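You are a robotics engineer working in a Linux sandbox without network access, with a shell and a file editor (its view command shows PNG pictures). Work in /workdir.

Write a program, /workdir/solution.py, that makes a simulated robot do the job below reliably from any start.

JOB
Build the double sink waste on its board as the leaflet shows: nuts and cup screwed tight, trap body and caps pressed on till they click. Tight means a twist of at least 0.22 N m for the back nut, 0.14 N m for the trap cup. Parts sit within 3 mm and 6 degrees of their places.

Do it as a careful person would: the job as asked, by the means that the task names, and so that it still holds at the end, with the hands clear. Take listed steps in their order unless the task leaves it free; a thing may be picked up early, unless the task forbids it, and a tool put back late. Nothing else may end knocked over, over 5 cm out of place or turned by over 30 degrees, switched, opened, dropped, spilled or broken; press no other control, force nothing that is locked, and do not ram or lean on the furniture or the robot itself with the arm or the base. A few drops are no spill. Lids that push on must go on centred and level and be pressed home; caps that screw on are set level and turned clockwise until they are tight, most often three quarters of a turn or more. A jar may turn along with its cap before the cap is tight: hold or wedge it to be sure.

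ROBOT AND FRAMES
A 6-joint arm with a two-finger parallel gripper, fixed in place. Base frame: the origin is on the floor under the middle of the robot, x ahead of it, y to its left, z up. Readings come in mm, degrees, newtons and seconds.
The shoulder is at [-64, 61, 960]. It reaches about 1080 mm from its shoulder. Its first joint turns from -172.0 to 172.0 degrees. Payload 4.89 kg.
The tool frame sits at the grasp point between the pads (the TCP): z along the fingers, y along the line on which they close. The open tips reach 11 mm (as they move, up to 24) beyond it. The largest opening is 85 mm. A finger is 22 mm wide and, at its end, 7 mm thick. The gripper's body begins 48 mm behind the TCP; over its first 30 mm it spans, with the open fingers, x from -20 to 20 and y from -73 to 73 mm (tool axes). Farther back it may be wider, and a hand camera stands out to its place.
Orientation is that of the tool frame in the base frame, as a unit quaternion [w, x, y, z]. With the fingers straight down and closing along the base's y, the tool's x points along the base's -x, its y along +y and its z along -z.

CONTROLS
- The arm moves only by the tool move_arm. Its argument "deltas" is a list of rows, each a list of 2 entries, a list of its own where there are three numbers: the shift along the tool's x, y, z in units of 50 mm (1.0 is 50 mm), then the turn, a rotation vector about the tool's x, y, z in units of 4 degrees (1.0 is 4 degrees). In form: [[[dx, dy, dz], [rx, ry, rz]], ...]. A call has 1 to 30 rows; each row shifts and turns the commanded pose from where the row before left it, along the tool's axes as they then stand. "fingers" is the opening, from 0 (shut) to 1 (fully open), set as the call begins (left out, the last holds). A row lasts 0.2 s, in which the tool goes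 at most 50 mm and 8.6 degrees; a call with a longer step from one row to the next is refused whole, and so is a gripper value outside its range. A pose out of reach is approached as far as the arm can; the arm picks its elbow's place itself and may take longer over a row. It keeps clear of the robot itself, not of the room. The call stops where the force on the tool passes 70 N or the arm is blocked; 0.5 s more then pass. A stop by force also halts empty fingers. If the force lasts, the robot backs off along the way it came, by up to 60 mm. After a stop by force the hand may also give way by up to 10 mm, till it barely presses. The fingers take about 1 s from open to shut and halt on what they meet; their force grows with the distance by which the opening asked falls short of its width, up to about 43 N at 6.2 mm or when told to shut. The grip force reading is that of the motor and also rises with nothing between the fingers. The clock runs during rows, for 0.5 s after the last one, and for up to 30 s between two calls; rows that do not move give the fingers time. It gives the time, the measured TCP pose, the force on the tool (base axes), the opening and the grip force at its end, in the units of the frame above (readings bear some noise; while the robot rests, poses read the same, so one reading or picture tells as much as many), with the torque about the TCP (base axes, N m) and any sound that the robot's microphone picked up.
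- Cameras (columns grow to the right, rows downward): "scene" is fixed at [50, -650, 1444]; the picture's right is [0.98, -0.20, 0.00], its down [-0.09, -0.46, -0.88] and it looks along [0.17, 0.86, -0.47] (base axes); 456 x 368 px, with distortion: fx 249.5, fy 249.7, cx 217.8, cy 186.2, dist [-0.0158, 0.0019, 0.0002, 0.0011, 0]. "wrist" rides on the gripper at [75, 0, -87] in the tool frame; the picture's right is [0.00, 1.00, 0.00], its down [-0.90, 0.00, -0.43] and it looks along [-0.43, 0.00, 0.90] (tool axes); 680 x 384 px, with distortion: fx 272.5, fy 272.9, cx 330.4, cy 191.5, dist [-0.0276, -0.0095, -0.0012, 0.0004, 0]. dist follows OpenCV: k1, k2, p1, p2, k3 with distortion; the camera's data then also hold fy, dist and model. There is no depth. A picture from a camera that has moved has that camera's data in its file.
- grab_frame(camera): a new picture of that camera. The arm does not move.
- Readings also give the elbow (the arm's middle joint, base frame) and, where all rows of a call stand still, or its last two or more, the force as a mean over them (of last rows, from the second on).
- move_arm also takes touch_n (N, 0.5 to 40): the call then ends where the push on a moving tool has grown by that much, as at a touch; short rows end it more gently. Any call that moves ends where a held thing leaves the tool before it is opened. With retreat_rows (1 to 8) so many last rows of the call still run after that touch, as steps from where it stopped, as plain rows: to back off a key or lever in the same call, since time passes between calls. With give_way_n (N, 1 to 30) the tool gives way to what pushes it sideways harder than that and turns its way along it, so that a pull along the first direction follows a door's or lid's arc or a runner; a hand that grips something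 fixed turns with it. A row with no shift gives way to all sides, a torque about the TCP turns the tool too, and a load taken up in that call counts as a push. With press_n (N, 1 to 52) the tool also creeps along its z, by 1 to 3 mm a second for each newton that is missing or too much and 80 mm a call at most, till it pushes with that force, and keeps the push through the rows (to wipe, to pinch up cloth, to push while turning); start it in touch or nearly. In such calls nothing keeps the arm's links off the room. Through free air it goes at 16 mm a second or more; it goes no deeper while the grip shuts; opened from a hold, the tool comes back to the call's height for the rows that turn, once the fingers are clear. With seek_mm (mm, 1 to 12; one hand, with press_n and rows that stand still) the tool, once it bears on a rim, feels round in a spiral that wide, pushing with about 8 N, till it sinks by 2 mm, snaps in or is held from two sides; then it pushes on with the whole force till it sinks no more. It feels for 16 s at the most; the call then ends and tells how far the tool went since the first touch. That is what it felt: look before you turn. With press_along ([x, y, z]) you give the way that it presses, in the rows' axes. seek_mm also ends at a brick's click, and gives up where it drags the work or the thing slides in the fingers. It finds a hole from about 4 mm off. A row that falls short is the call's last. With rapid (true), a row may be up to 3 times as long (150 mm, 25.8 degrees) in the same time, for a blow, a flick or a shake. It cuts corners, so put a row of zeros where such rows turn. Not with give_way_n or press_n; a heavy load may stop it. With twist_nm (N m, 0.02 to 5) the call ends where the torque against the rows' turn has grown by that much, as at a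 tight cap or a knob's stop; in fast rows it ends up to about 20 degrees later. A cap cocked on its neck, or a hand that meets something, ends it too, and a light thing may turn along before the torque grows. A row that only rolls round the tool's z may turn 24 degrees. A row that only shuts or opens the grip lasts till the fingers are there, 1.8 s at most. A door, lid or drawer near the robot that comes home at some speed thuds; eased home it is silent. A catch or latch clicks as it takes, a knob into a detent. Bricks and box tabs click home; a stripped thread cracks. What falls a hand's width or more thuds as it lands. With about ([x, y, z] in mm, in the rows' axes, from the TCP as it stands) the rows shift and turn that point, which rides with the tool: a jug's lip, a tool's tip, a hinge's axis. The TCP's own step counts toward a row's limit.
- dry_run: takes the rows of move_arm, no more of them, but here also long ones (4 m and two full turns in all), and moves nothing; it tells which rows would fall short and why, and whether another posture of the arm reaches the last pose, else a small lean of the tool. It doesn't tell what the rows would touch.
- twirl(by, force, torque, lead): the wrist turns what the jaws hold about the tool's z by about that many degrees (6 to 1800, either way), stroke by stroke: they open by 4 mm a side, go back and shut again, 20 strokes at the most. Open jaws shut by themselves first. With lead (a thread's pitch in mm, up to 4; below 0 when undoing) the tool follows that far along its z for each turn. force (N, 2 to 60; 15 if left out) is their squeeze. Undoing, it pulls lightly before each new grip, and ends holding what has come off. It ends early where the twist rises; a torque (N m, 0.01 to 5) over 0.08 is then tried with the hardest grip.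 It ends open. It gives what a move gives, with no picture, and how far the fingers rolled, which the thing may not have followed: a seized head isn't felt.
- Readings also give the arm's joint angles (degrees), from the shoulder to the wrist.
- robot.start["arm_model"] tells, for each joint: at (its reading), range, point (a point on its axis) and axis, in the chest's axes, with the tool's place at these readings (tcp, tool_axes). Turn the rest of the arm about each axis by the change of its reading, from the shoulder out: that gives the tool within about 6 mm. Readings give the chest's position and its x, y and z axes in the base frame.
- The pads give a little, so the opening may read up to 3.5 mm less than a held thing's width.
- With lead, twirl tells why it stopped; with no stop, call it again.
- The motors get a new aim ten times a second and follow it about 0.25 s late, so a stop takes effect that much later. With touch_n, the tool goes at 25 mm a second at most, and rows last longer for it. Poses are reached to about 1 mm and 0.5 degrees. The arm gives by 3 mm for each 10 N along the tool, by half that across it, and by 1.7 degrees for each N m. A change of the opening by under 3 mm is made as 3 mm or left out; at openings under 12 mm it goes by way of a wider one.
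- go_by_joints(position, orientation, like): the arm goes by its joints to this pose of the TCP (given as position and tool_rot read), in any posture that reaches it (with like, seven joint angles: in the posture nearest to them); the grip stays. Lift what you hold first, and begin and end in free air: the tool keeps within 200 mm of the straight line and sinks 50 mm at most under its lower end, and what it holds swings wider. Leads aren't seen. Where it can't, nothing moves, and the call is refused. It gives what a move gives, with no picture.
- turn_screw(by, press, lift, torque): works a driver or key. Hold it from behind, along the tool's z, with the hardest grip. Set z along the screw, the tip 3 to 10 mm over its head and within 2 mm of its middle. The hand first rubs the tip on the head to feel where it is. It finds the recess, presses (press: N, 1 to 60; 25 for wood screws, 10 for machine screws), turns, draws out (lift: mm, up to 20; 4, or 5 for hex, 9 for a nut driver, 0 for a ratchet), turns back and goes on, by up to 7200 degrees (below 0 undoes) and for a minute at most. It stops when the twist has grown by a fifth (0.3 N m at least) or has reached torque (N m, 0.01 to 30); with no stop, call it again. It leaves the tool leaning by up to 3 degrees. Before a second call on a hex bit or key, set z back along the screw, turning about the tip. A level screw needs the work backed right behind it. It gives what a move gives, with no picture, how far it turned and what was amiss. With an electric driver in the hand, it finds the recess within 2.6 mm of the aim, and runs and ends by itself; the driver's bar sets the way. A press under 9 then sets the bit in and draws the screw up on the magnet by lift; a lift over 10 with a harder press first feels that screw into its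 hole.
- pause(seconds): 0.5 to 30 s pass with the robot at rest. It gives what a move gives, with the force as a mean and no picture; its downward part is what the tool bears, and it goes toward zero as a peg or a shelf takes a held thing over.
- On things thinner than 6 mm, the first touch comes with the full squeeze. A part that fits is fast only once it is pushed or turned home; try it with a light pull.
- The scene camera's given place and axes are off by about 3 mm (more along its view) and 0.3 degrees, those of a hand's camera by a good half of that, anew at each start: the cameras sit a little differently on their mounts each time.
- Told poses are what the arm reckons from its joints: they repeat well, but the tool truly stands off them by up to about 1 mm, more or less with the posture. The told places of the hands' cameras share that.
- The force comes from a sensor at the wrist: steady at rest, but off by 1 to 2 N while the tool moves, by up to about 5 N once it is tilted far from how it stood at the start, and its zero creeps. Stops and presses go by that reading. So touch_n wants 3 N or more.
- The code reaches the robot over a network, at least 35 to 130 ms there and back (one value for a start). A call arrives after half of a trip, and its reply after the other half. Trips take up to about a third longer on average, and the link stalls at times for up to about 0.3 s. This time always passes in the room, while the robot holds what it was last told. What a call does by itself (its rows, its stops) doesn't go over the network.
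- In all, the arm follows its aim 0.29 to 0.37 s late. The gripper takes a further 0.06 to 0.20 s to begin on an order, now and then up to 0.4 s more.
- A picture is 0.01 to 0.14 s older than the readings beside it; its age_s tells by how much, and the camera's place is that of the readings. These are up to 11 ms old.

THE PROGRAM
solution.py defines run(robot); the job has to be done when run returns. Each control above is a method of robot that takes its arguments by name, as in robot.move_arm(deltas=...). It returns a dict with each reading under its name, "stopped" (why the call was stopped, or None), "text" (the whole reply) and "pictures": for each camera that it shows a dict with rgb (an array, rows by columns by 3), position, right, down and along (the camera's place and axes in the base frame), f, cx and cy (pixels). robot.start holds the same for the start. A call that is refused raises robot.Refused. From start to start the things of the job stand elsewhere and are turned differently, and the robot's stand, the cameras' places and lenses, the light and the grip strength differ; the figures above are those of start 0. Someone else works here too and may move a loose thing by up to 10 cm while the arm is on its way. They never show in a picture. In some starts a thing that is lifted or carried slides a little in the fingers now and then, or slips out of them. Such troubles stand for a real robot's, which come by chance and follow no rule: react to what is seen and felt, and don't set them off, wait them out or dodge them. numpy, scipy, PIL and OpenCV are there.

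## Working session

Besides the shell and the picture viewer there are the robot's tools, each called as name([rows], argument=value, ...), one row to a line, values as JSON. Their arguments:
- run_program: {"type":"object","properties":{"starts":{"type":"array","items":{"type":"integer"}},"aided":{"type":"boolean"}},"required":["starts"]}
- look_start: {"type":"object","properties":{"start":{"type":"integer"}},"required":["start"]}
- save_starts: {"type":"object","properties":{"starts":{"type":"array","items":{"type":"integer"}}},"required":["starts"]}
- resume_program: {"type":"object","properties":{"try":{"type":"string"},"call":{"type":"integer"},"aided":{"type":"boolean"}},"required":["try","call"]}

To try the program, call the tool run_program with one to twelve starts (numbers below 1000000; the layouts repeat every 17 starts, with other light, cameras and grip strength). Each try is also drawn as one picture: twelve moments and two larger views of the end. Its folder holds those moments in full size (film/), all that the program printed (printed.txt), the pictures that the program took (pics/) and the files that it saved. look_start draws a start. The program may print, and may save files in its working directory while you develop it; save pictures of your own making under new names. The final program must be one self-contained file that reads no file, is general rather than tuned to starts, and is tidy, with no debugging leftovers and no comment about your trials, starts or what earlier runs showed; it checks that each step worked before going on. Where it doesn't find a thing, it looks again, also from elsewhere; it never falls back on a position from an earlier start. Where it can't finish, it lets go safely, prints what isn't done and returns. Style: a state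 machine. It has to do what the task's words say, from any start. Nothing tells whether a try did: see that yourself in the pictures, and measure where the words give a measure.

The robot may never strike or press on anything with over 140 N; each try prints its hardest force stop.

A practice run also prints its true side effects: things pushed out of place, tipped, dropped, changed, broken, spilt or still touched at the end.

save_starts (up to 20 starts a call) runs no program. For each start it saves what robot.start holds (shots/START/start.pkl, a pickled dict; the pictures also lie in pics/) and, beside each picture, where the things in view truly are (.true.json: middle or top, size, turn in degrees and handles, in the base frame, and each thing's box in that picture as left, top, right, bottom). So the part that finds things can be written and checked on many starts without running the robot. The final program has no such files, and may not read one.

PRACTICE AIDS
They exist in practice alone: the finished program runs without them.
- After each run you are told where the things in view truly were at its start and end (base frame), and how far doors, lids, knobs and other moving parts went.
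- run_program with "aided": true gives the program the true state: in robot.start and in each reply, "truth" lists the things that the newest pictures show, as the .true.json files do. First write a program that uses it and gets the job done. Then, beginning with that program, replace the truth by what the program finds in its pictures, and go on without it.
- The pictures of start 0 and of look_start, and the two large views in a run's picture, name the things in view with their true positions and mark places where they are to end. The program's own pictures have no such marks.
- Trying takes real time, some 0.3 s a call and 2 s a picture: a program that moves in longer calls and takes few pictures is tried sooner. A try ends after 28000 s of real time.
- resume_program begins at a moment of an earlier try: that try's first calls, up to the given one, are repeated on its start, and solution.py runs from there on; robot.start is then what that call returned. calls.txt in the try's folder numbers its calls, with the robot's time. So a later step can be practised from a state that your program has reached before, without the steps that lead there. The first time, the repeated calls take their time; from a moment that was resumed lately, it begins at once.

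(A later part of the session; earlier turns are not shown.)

View /workdir/dev/w.png

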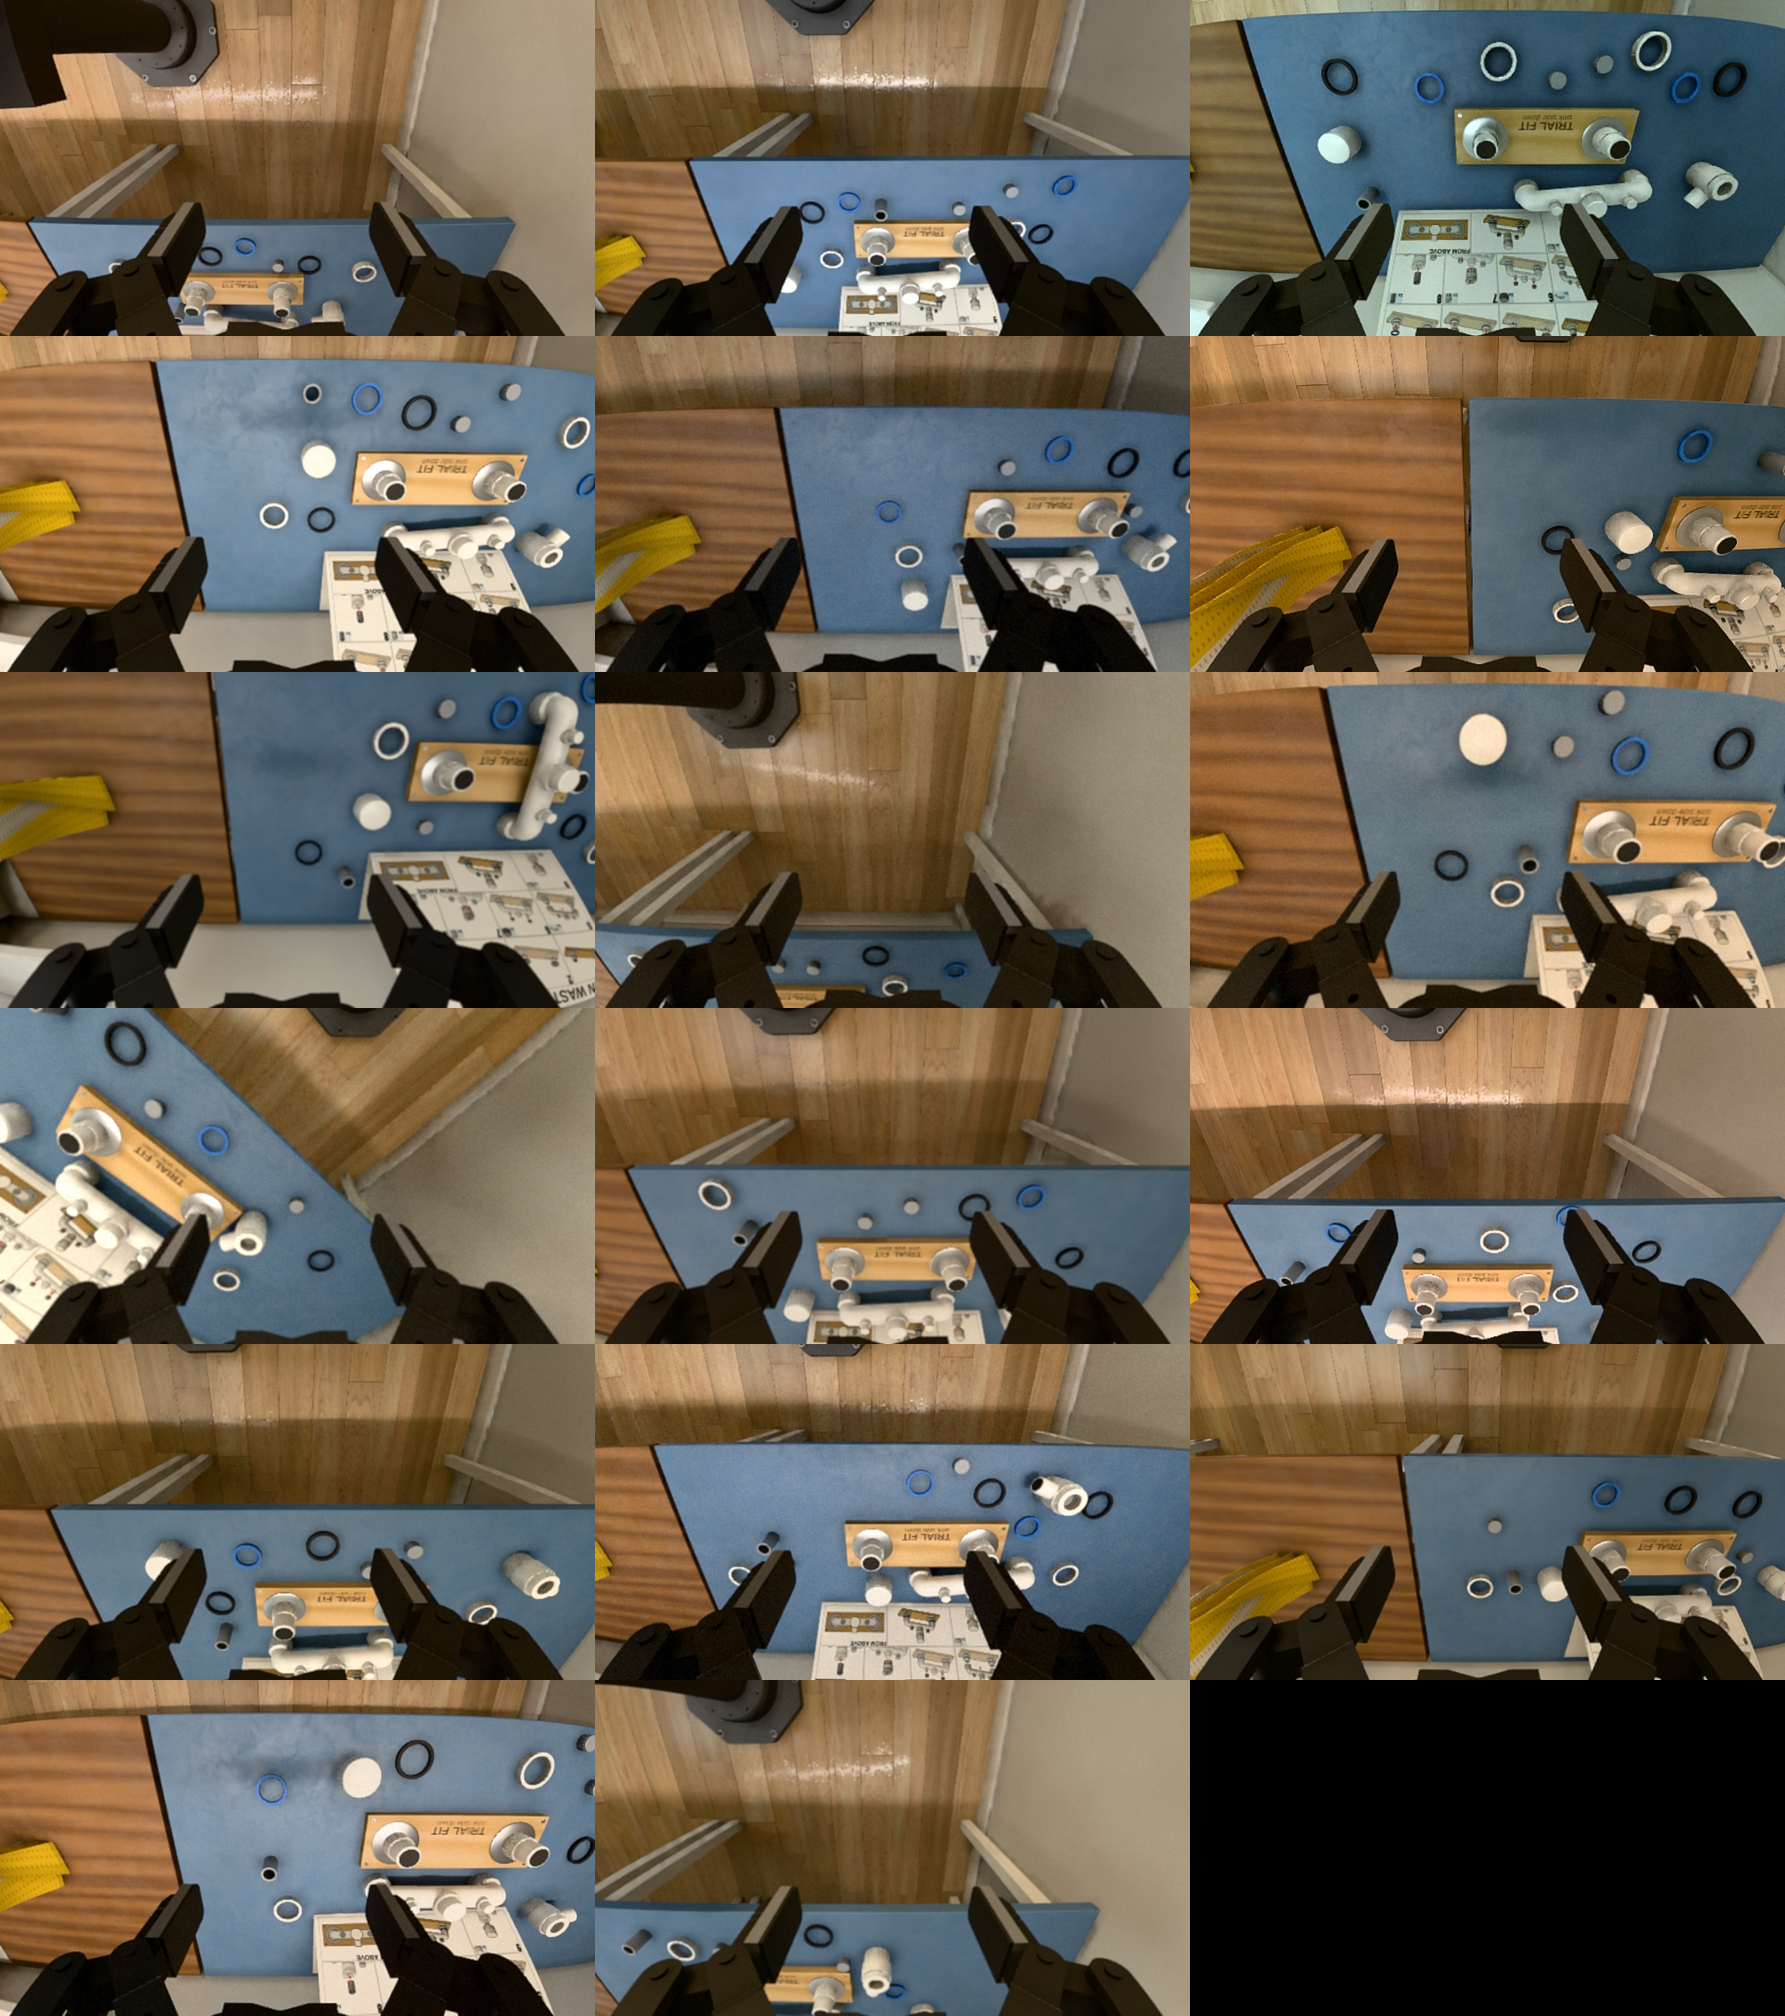

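View /workdir/dev/s.png

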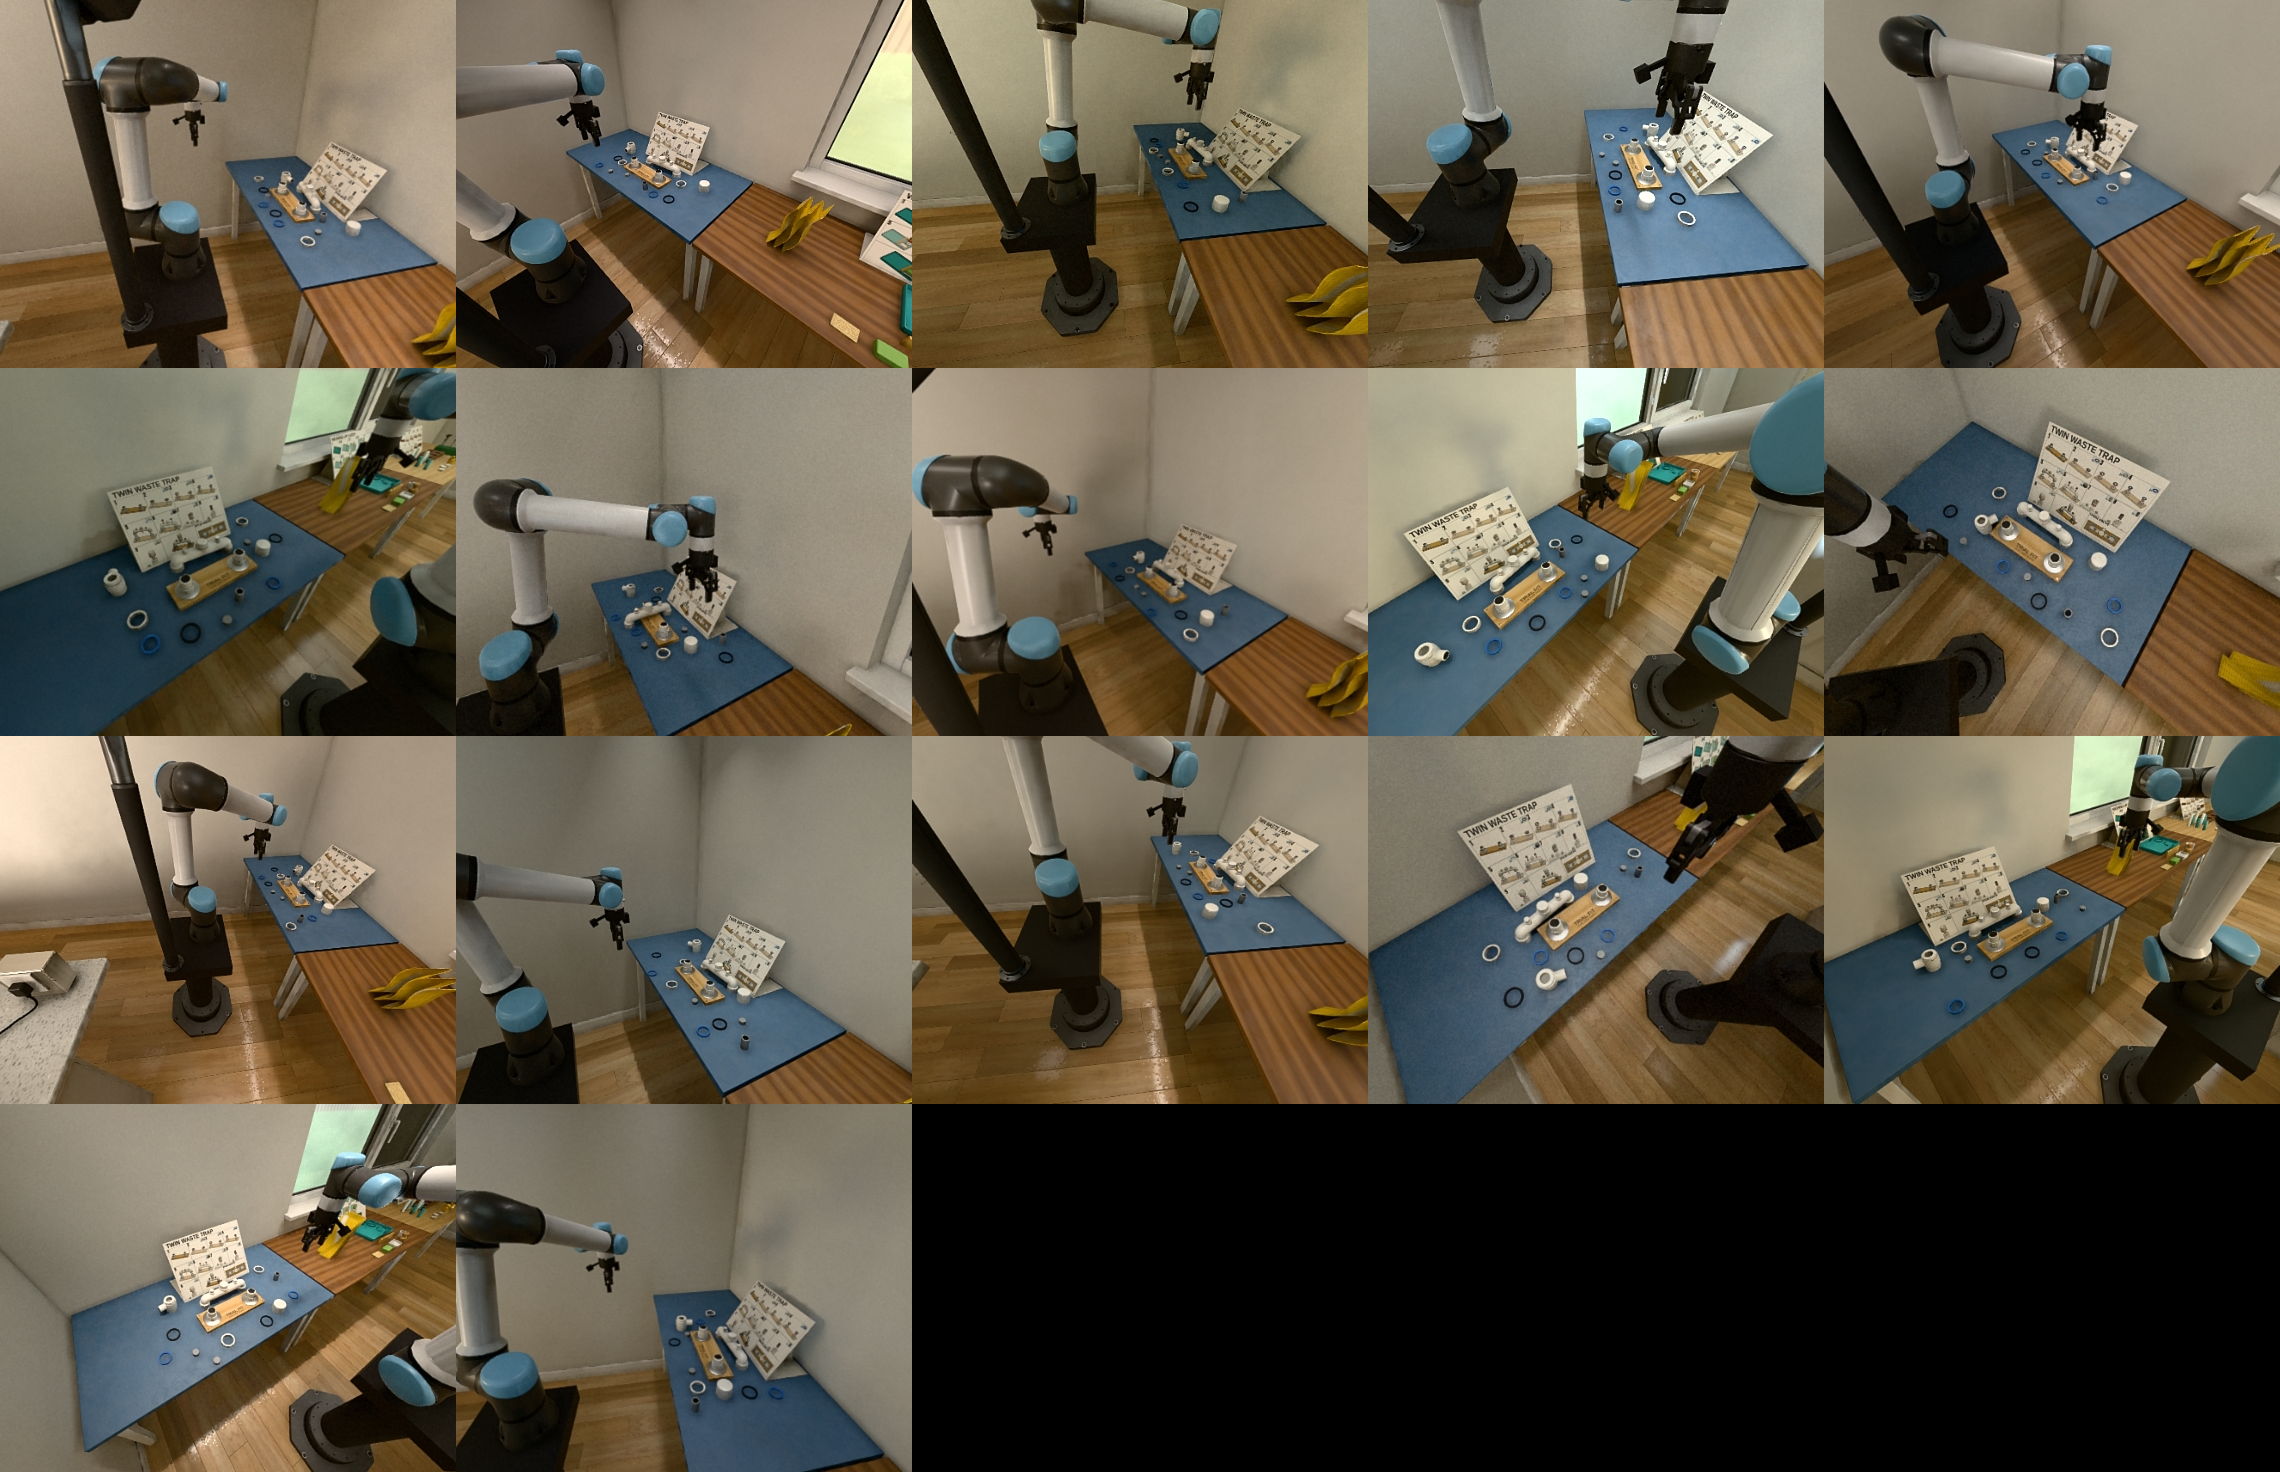

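```bash
cd /workdir && cat > dev/lib0.py <<'E'
import numpy as np, cv2, pickle, time
from scipy.spatial.transform import Rotation as Rot
def qR(q): return Rot.from_quat([q[1],q[2],q[3],q[0]]).as_matrix()
DOWN=np.array([[-1.,0,0],[0,1,0],[0,0,-1]])
def Rz(a): return Rot.from_euler('z',a,degrees=True).as_matrix()
def Ry(a): return Rot.from_euler('y',a,degrees=True).as_matrix()
def Rx(a): return Rot.from_euler('x',a,degrees=True).as_matrix()
class Arm:
    def __init__(s,robot):
        s.r=robot; s.take(robot.start); s.n=0; s.log=[]
    def take(s,o):
        s.o=o; s.p=np.array(o['position'],float); s.R=qR(o['tool_rot']); return o
    def rows(s,p,R,step=45,ang=8,n=None):
        rv=Rot.from_matrix(s.R.T@R).as_rotvec(degrees=True)
        d=np.array(p,float)-s.p
        n=n or int(max(1,np.ceil(np.linalg.norm(d)/step),np.ceil(np.linalg.norm(rv)/ang)))
        out=[];Rc=s.R.copy();dR=Rot.from_rotvec(rv/n,degrees=True).as_matrix()
        for i in range(n):
            out.append([list(map(float,Rc.T@d/n/50)),list(map(float,rv/n/4))]); Rc=Rc@dR
        return out
    def go(s,p,R=None,step=45,ang=8,still=0,quiet=False,**kw):
        R=s.R if R is None else R
        rows=s.rows(p,R,step,ang)+[[[0,0,0],[0,0,0]]]*still
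        while rows:
            o=s.take(s.r.move_arm(deltas=rows[:30],**kw)); rows=rows[30:]
            if o['stopped']: break
        if not quiet: s.say('go',np.round(p,1))
        return o
    def say(s,*a):
        o=s.o
        print(*a,'| t',o['time_s'],'p',o['position'],'F',o['force'],'M',o['moment'],'gap',o['finger_gap'],o['finger_force'],'stop',o['stopped'],{k:v for k,v in o.items() if k not in('time_s','position','force','moment','finger_gap','finger_force','stopped','text','pictures','tool_rot','joint angles','elbow','chest position','chest axes','truth','arm_model')})
    def pic(s,cam='wrist'):
        o=s.r.grab_frame(camera=cam); P=o['pictures'][cam]
        s.log.append(dict(P,p=s.p.copy(),R=s.R.copy(),truth=o.get('truth')))
        return P
    def save(s,name='pics.pkl'): pickle.dump(s.log,open(name,'wb'))
CAM=np.array([75.,0,-87]); 
def camgo(a,c,R,**kw): return a.go(np.array(c)-R@CAM,R,**kw)
E
cat dev/lib0.py > solution.py; cat >> solution.py <<'E'
def run(robot):
    a=Arm(robot)
    print(robot.start.get('truth'))
    R=Ry(-30)@DOWN
    o=camgo(a,[700,213,1030],R); print(o['text'], list(o['pictures']))
    o=robot.grab_frame(camera='wrist'); print(o.keys(), o['text'])
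    a.pic()
    R=Ry(-40)@DOWN
    for c in ([790,110,1020],[790,213,1020],[790,320,1020],[760,320,940],[760,213,940],[760,110,940]):
        camgo(a,c,R); a.pic()
    camgo(a,[700,110,940],R)
    R=Ry(-25)@DOWN
    for c in ([745,100,915],[745,213,925]):
        camgo(a,c,R); a.pic()
    a.save()
E
```

```text
(no output)
```

run_program(starts=[2], aided=true)

```text
start 2: the program ran to its end; ended at 16 s after 20 calls; force stops 0; side effects: none; picture: runs/003_start2/film.png
truly, at the start (base frame, mm): twin pipe middle [769.0, 387.0, 766.0], turned -85.0 degrees; gasket middle [553.0, 630.0, 724.0], turned -88.0 degrees; seal ring middle [569.0, 547.0, 724.0], turned -173.0 degrees; gasket middle [553.0, -62.0, 724.0], turned -94.0 degrees; seal ring middle [572.0, 93.0, 724.0], turned -67.0 degrees; dip tube middle [786.0, -50.0, 743.0], turned 33.0 degrees; back nut middle [512.0, 464.0, 727.0], turned 163.0 degrees; blanking cap middle [560.0, 312.0, 729.0], turned 20.0 degrees; back nut middle [531.0, 211.0, 727.0], turned -86.0 degrees; blanking cap middle [533.0, 385.0, 729.0], turned -99.0 degrees; trap body middle [754.0, 635.0, 754.0], turned -121.0 degrees; trap cup middle [669.0, -79.0, 744.0], turned -149.0 degrees; leaflet middle [924.0, 213.0, 853.0], turned -89.0 degrees
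truly, at the end (base frame, mm): twin pipe middle [769.0, 387.0, 766.0], turned -85.0 degrees; gasket middle [553.0, 630.0, 724.0], turned -88.0 degrees; seal ring middle [569.0, 547.0, 724.0], turned -173.0 degrees; gasket middle [553.0, -62.0, 724.0], turned -94.0 degrees; seal ring middle [572.0, 93.0, 724.0], turned -67.0 degrees; dip tube middle [786.0, -50.0, 743.0], turned 33.0 degrees; back nut middle [512.0, 464.0, 727.0], turned 163.0 degrees; blanking cap middle [560.0, 312.0, 729.0], turned 20.0 degrees; back nut middle [531.0, 211.0, 727.0], turned -86.0 degrees; trap body middle [754.0, 635.0, 754.0], turned -121.0 degrees; trap cup middle [669.0, -79.0, 744.0], turned -149.0 degrees; leaflet middle [924.0, 213.0, 853.0], turned -89.0 degrees
.0, 'tilt': 0, 'foot_top_z': [720.0, 769.0]}, {'name': 'leaflet', 'centre': [924.0, 213.0, 853.0], 'size': [420.0, 193.0, 265.0], 'yaw': -89.0, 'tilt': 0, 'foot_top_z': [720.0, 985.0]}]
go [808.5 213.  992.2] | t 2.0 p [808.2, 212.8, 992.0] F [0.2, -0.5, 0.0] M [0.08, 0.05, 0.01] gap 85.2 0.0 stop None {"joints allow a turn about the tool's z of": [160.0, -180.0]}
time_s: 2.0
position: [808.2, 212.8, 992.0]
tool_rot: [0.255, 0.002, 0.967, 0.0]
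force: [0.2, -0.5, 0.0]
moment: [0.08, 0.05, 0.01]
finger_gap: 85.2
finger_force: 0.0
joint angles: [7.1, 29.9, 0.0, 86.6, 145.9, 93.6, 6.3]
elbow: [270.0, 33.1, 1328.1]
joints allow a turn about the tool's z of: [160.0, -180.0]
chest position: [0.1, -0.0, 960.0]
chest axes: [[1.0, 0.0, 0.0], [0.0, 1.0, 0.0], [0.0, 0.0, 1.0]] []
dict_keys(['stopped', 'text', 'taken', 'truth', 'pictures']) taken
go [ 903.4  110.  1001.6] | t 4.0 p [903.7, 110.5, 1002.9] F [0.4, -1.4, -0.5] M [0.16, 0.06, 0.06] gap 85.2 0.1 stop None {"joints allow a turn about the tool's z of": [170.0, -170.0]}
go [ 903.4  213.  1001.6] | t 5.5 p [903.9, 212.8, 1001.1] F [-0.1, -1.2, -0.5] M [0.16, -0.02, 0.06] gap 85.2 0.1 stop None {"joints allow a turn about the tool's z of": [170.0, -180.0]}
go [ 903.4  320.  1001.6] | t 7.1 p [903.3, 320.2, 1001.3] F [0.0, -1.5, -0.3] M [0.18, 0.05, 0.09] gap 85.2 0.0 stop None {"joints allow a turn about the tool's z of": [160.0, -180.0]}
go [873.4 320.  921.6] | t 8.7 p [872.9, 320.0, 921.8] F [0.4, -1.3, -0.8] M [0.18, 0.03, 0.09] gap 85.2 0.1 stop None {"joints allow a turn about the tool's z of": [160.0, -180.0]}
go [873.4 213.  921.6] | t 10.4 p [873.4, 212.3, 922.1] F [0.6, -0.9, -0.6] M [0.12, 0.08, 0.03] gap 85.2 0.1 stop None {"joints allow a turn about the tool's z of": [170.0, -180.0]}
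go [873.4 110.  921.6] | t 12.0 p [872.7, 110.1, 921.7] F [0.3, -0.9, -0.6] M [0.1, 0.05, 0.03] gap 85.2 0.1 stop None {"joints allow a turn about the tool's z of": [170.0, -170.0]}
go [813.4 110.  921.6] | t 13.4 p [814.2, 110.1, 921.6] F [0.5, -1.2, -0.5] M [0.15, 0.07, 0.05] gap 85.2 0.0 stop None {"joints allow a turn about the tool's z of": [170.0, -170.0]}
go [849.7 100.  867.8] | t 14.6 p [848.5, 100.0, 867.7] F [0.2, -1.2, -0.5] M [0.14, 0.02, 0.05] gap 85.2 0.0 stop None {"joints allow a turn about the tool's z of": [170.0, -170.0]}
go [849.7 213.  877.8] | t 16.2 p [850.2, 213.6, 878.3] F [0.4, -0.6, -0.1] M [0.1, 0.09, 0.0] gap 85.2 0.0 stop None {"joints allow a turn about the tool's z of": [170.0, -180.0]}
```

```bash
cd /workdir && ls -R runs/003_start2 | head -70; cat runs/003_start2/calls.txt | head -30; cat > dev/mont.py <<'E'
import sys,cv2,numpy as np
# mont.py out ncols scale files...
def mont(ims,n):
    h=max(i.shape[0] for i in ims);w=max(i.shape[1] for i in ims)
    R=(len(ims)+n-1)//n
    M=np.zeros((R*h,n*w,3),np.uint8)
    for k,i in enumerate(ims): M[k//n*h:k//n*h+i.shape[0],k%n*w:k%n*w+i.shape[1]]=i
    return M
if __name__=='__main__':
    out,n,sc=sys.argv[1],int(sys.argv[2]),float(sys.argv[3])
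    fl=[f for f in sys.argv[4:] if f!='-r']
    ims=[cv2.resize(cv2.imread(f),None,fx=sc,fy=sc,interpolation=cv2.INTER_CUBIC if sc>1 else cv2.INTER_AREA) for f in fl]
    if '-r' in sys.argv: ims=[i[::-1,::-1].copy() for i in ims]
    for i,f in zip(ims,fl): cv2.putText(i,f.split('/')[-1][:-4],(5,15),0,0.5,(0,255,255),1)
    cv2.imwrite(out,mont(ims,n))
E
python3 dev/mont.py dev/m.png 2 1.3 -r $(ls runs/003_start2/pics/*wrist.png | sed -n 3,10p)
```

```text
runs/003_start2:
calls.txt
film
film.png
pics
pics.pkl
printed.txt
solution.py

runs/003_start2/film:
00_0s.png
01_0s.png
02_6s.png
03_6s.png
04_6s.png
05_11s.png
06_11s.png
07_16s.png
08_16s.png
09_16s.png
10_16s.png
11_16s.png

runs/003_start2/pics:
000_scene.json
000_scene.png
000_wrist.json
000_wrist.png
002_wrist.json
002_wrist.png
003_wrist.json
003_wrist.png
005_wrist.json
005_wrist.png
008_wrist.json
008_wrist.png
010_wrist.json
010_wrist.png
012_wrist.json
012_wrist.png
014_wrist.json
014_wrist.png
017_wrist.json
017_wrist.png
020_wrist.json
020_wrist.png
023_wrist.json
023_wrist.png
1 2.0 s move_arm
2 2.1 s grab_frame
3 2.3 s grab_frame
4 4.0 s move_arm
5 4.1 s grab_frame
6 5.5 s move_arm
7 5.7 s grab_frame
8 7.1 s move_arm
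9 7.3 s grab_frame
10 8.7 s move_arm
11 8.8 s grab_frame
12 10.4 s move_arm
13 10.6 s grab_frame
14 12.0 s move_arm
15 12.1 s grab_frame
16 13.4 s move_arm
17 14.6 s move_arm
18 14.8 s grab_frame
19 16.2 s move_arm
20 16.4 s grab_frame
```

View /workdir/dev/m.png

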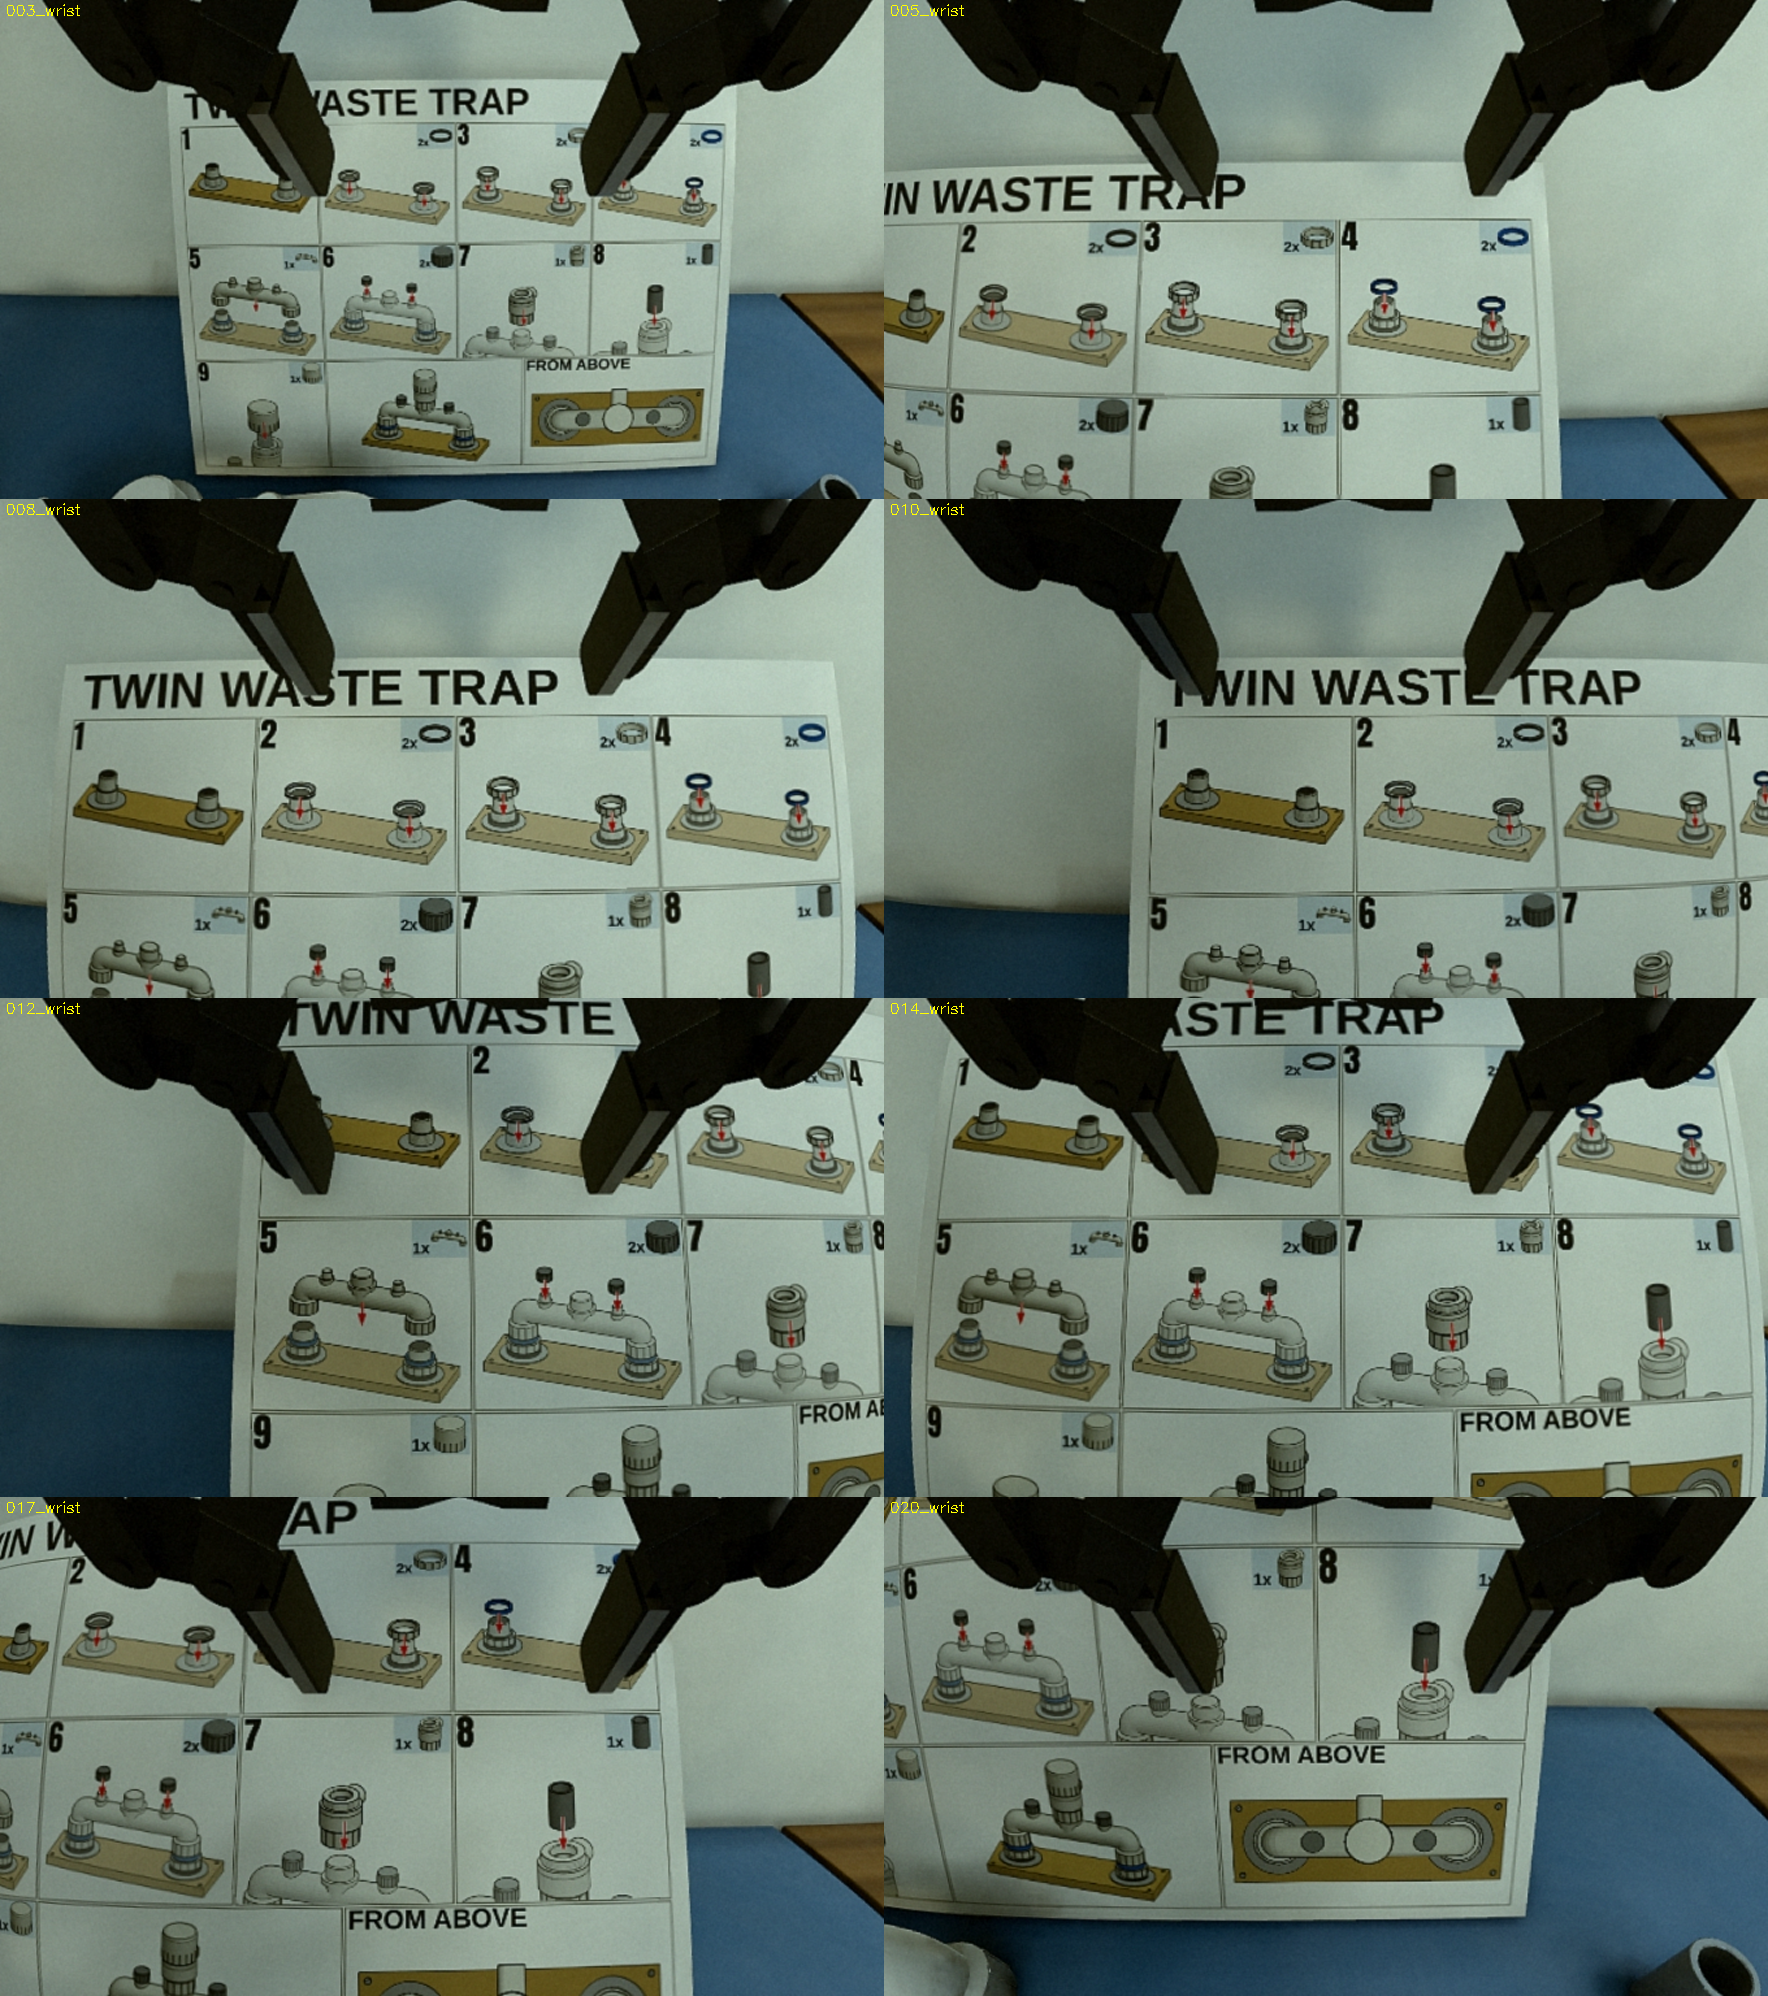

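```bash
cd /workdir && python3 -c "
import cv2,numpy as np
a=cv2.imread('runs/003_start2/pics/020_wrist.png')[::-1,::-1];b=cv2.imread('runs/003_start2/pics/023_wrist.png')[::-1,::-1]
a=cv2.resize(a[60:330,20:520],None,fx=3,fy=3,interpolation=cv2.INTER_CUBIC);b=cv2.resize(b[60:330,40:540],None,fx=3,fy=3,interpolation=cv2.INTER_CUBIC)
cv2.imwrite('dev/m.png',cv2.convertScaleAbs(np.vstack([a,b]),alpha=1.5))"; cat runs/003_start2/pics/020_wrist.json
```

```text
{"position": [743.6, 99.8, 916.1], "right": [-0.0055, 1.0, -0.0022], "down": [0.6399, 0.0051, 0.7685], "along": [0.7685, 0.0029, -0.6399], "f": 272.5, "cx": 330.4, "cy": 191.5, "fy": 272.9, "dist": [-0.0276, -0.0095, -0.0012, 0.0004, 0], "model": "radial", "age_s": 0.024}
```

View /workdir/dev/m.png

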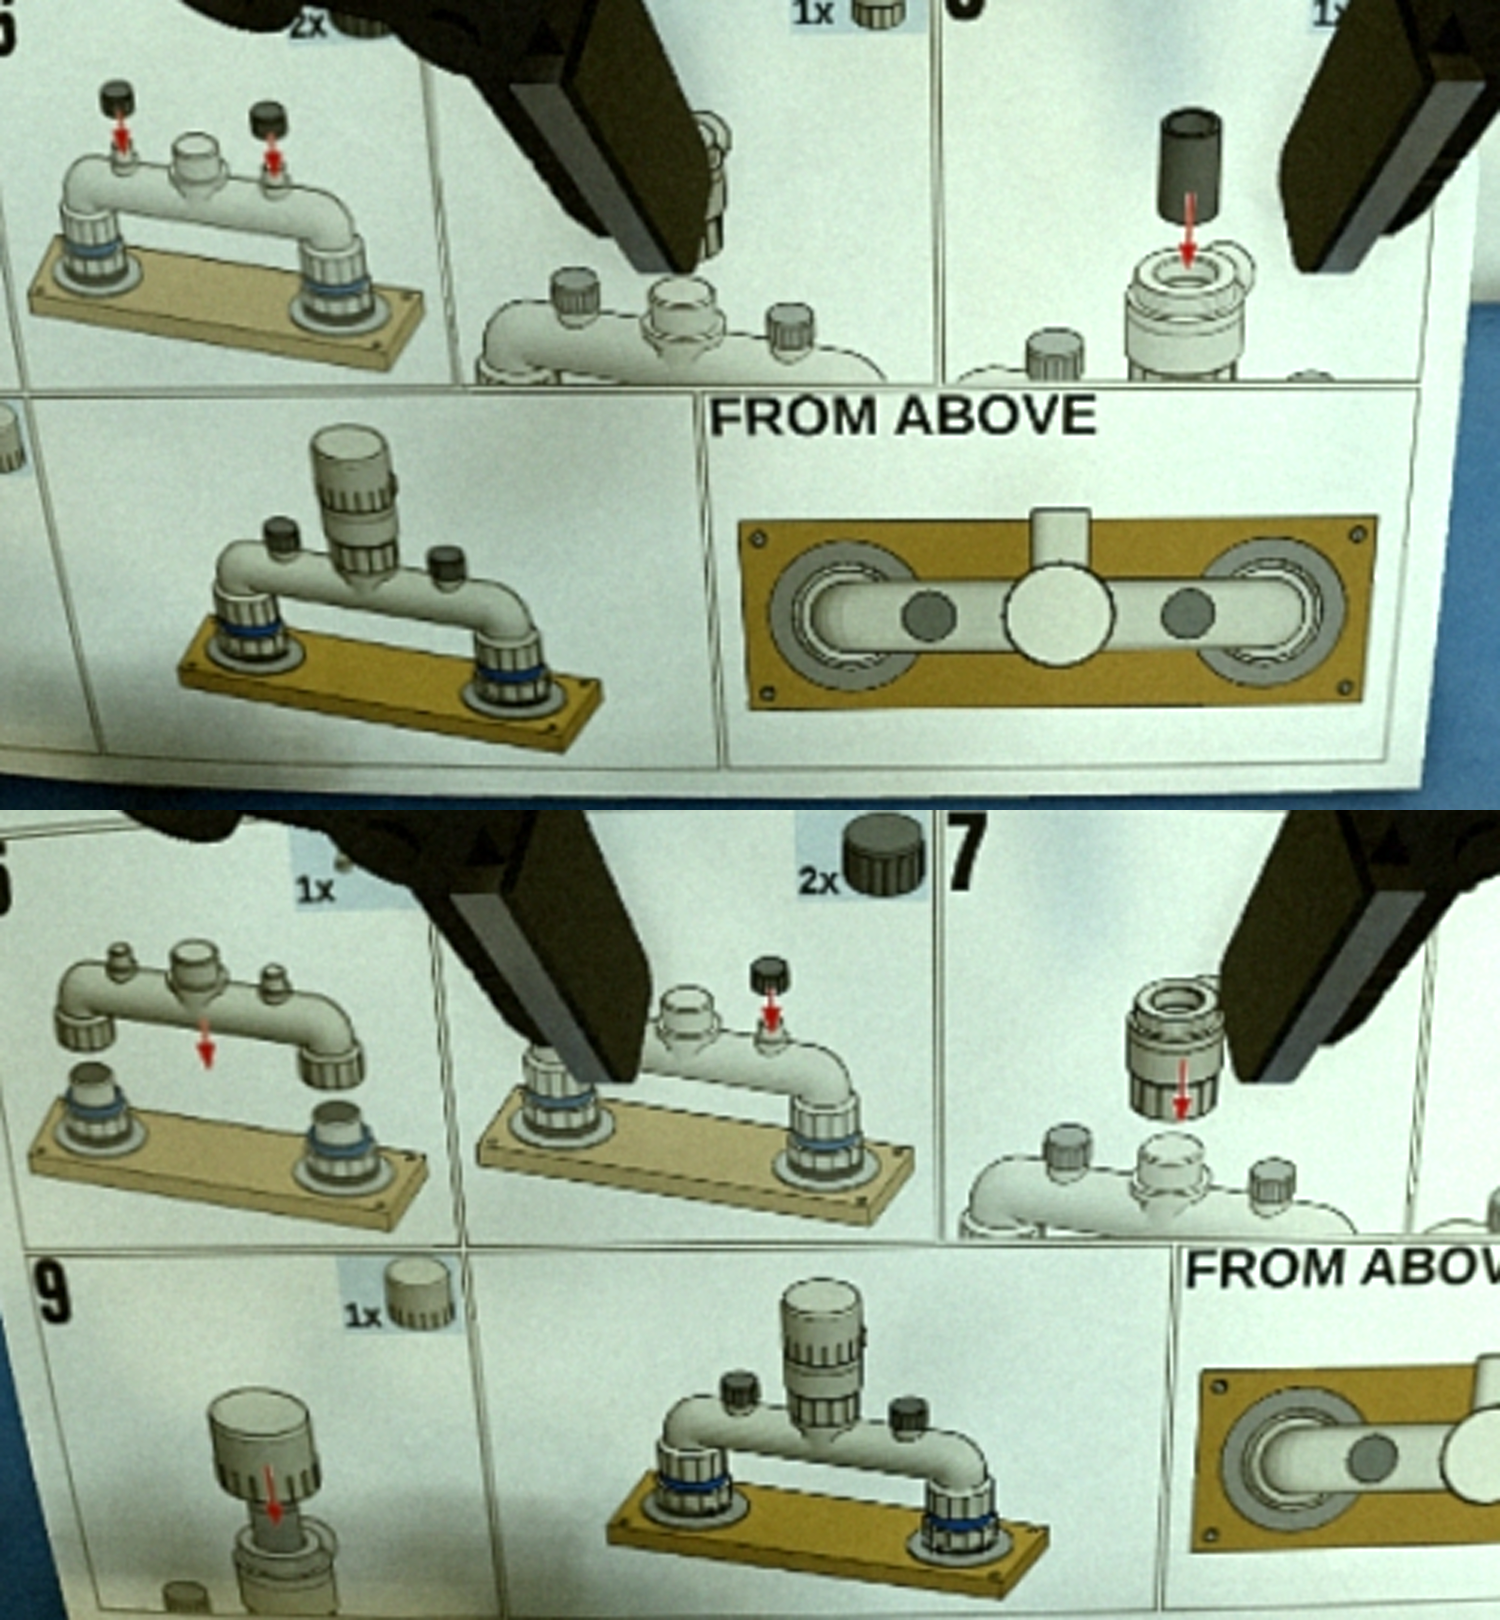

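View /workdir/runs/003_start2/film.png

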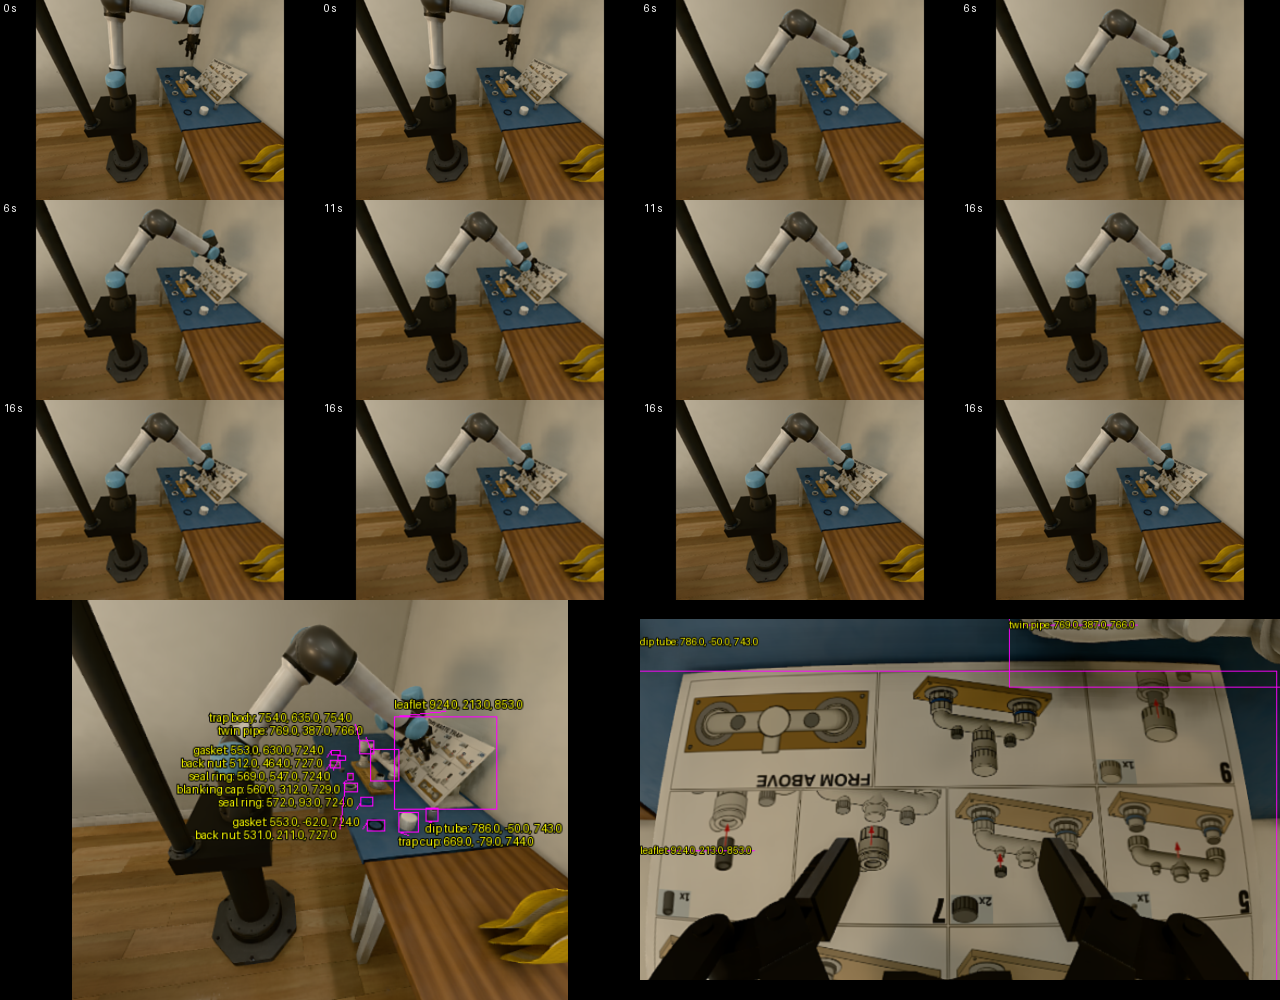

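```bash
cd /workdir && cat dev/lib0.py > solution.py; cat >> solution.py <<'E'
def run(robot):
    a=Arm(robot)
    def view(t,pitch,d,yaw=0,up=0):
        R=Rz(yaw)@Ry(-pitch)@DOWN
        al=R@np.array([-0.43+up,0,0.9]); al/=np.linalg.norm(al)
        c=np.array(t)-al*d
        camgo(a,c,R,still=2); a.pic()
    view([640,260,740],-25,300)
    view([640,155,760],-25,190,up=.15)
    view([640,155,760],20,170,up=.15)
    view([640,155,760],42,180,up=.15)
    view([640,375,760],42,180,up=.15)
    view([769,387,790],25,240,up=.15)
    view([769,387,790],-25,220,up=.15)
    view([754,635,760],-25,190,up=.15)
    view([754,635,760],35,170,yaw=20,up=.15)
    view([754,635,760],35,170,yaw=60,up=.15)
    view([560,590,725],-25,170,up=.15)
    view([560,590,725],25,170,up=.15)
    view([520,430,725],25,170,up=.15)
    view([520,430,725],-25,170,up=.15)
    a.go(a.p+[0,0,80])
    view([669,-79,745],30,170,up=.15)
    a.go(a.p+[0,0,60])
    view([786,-50,745],15,190,up=.15)
    a.save()
E
```

```text
(no output)
```

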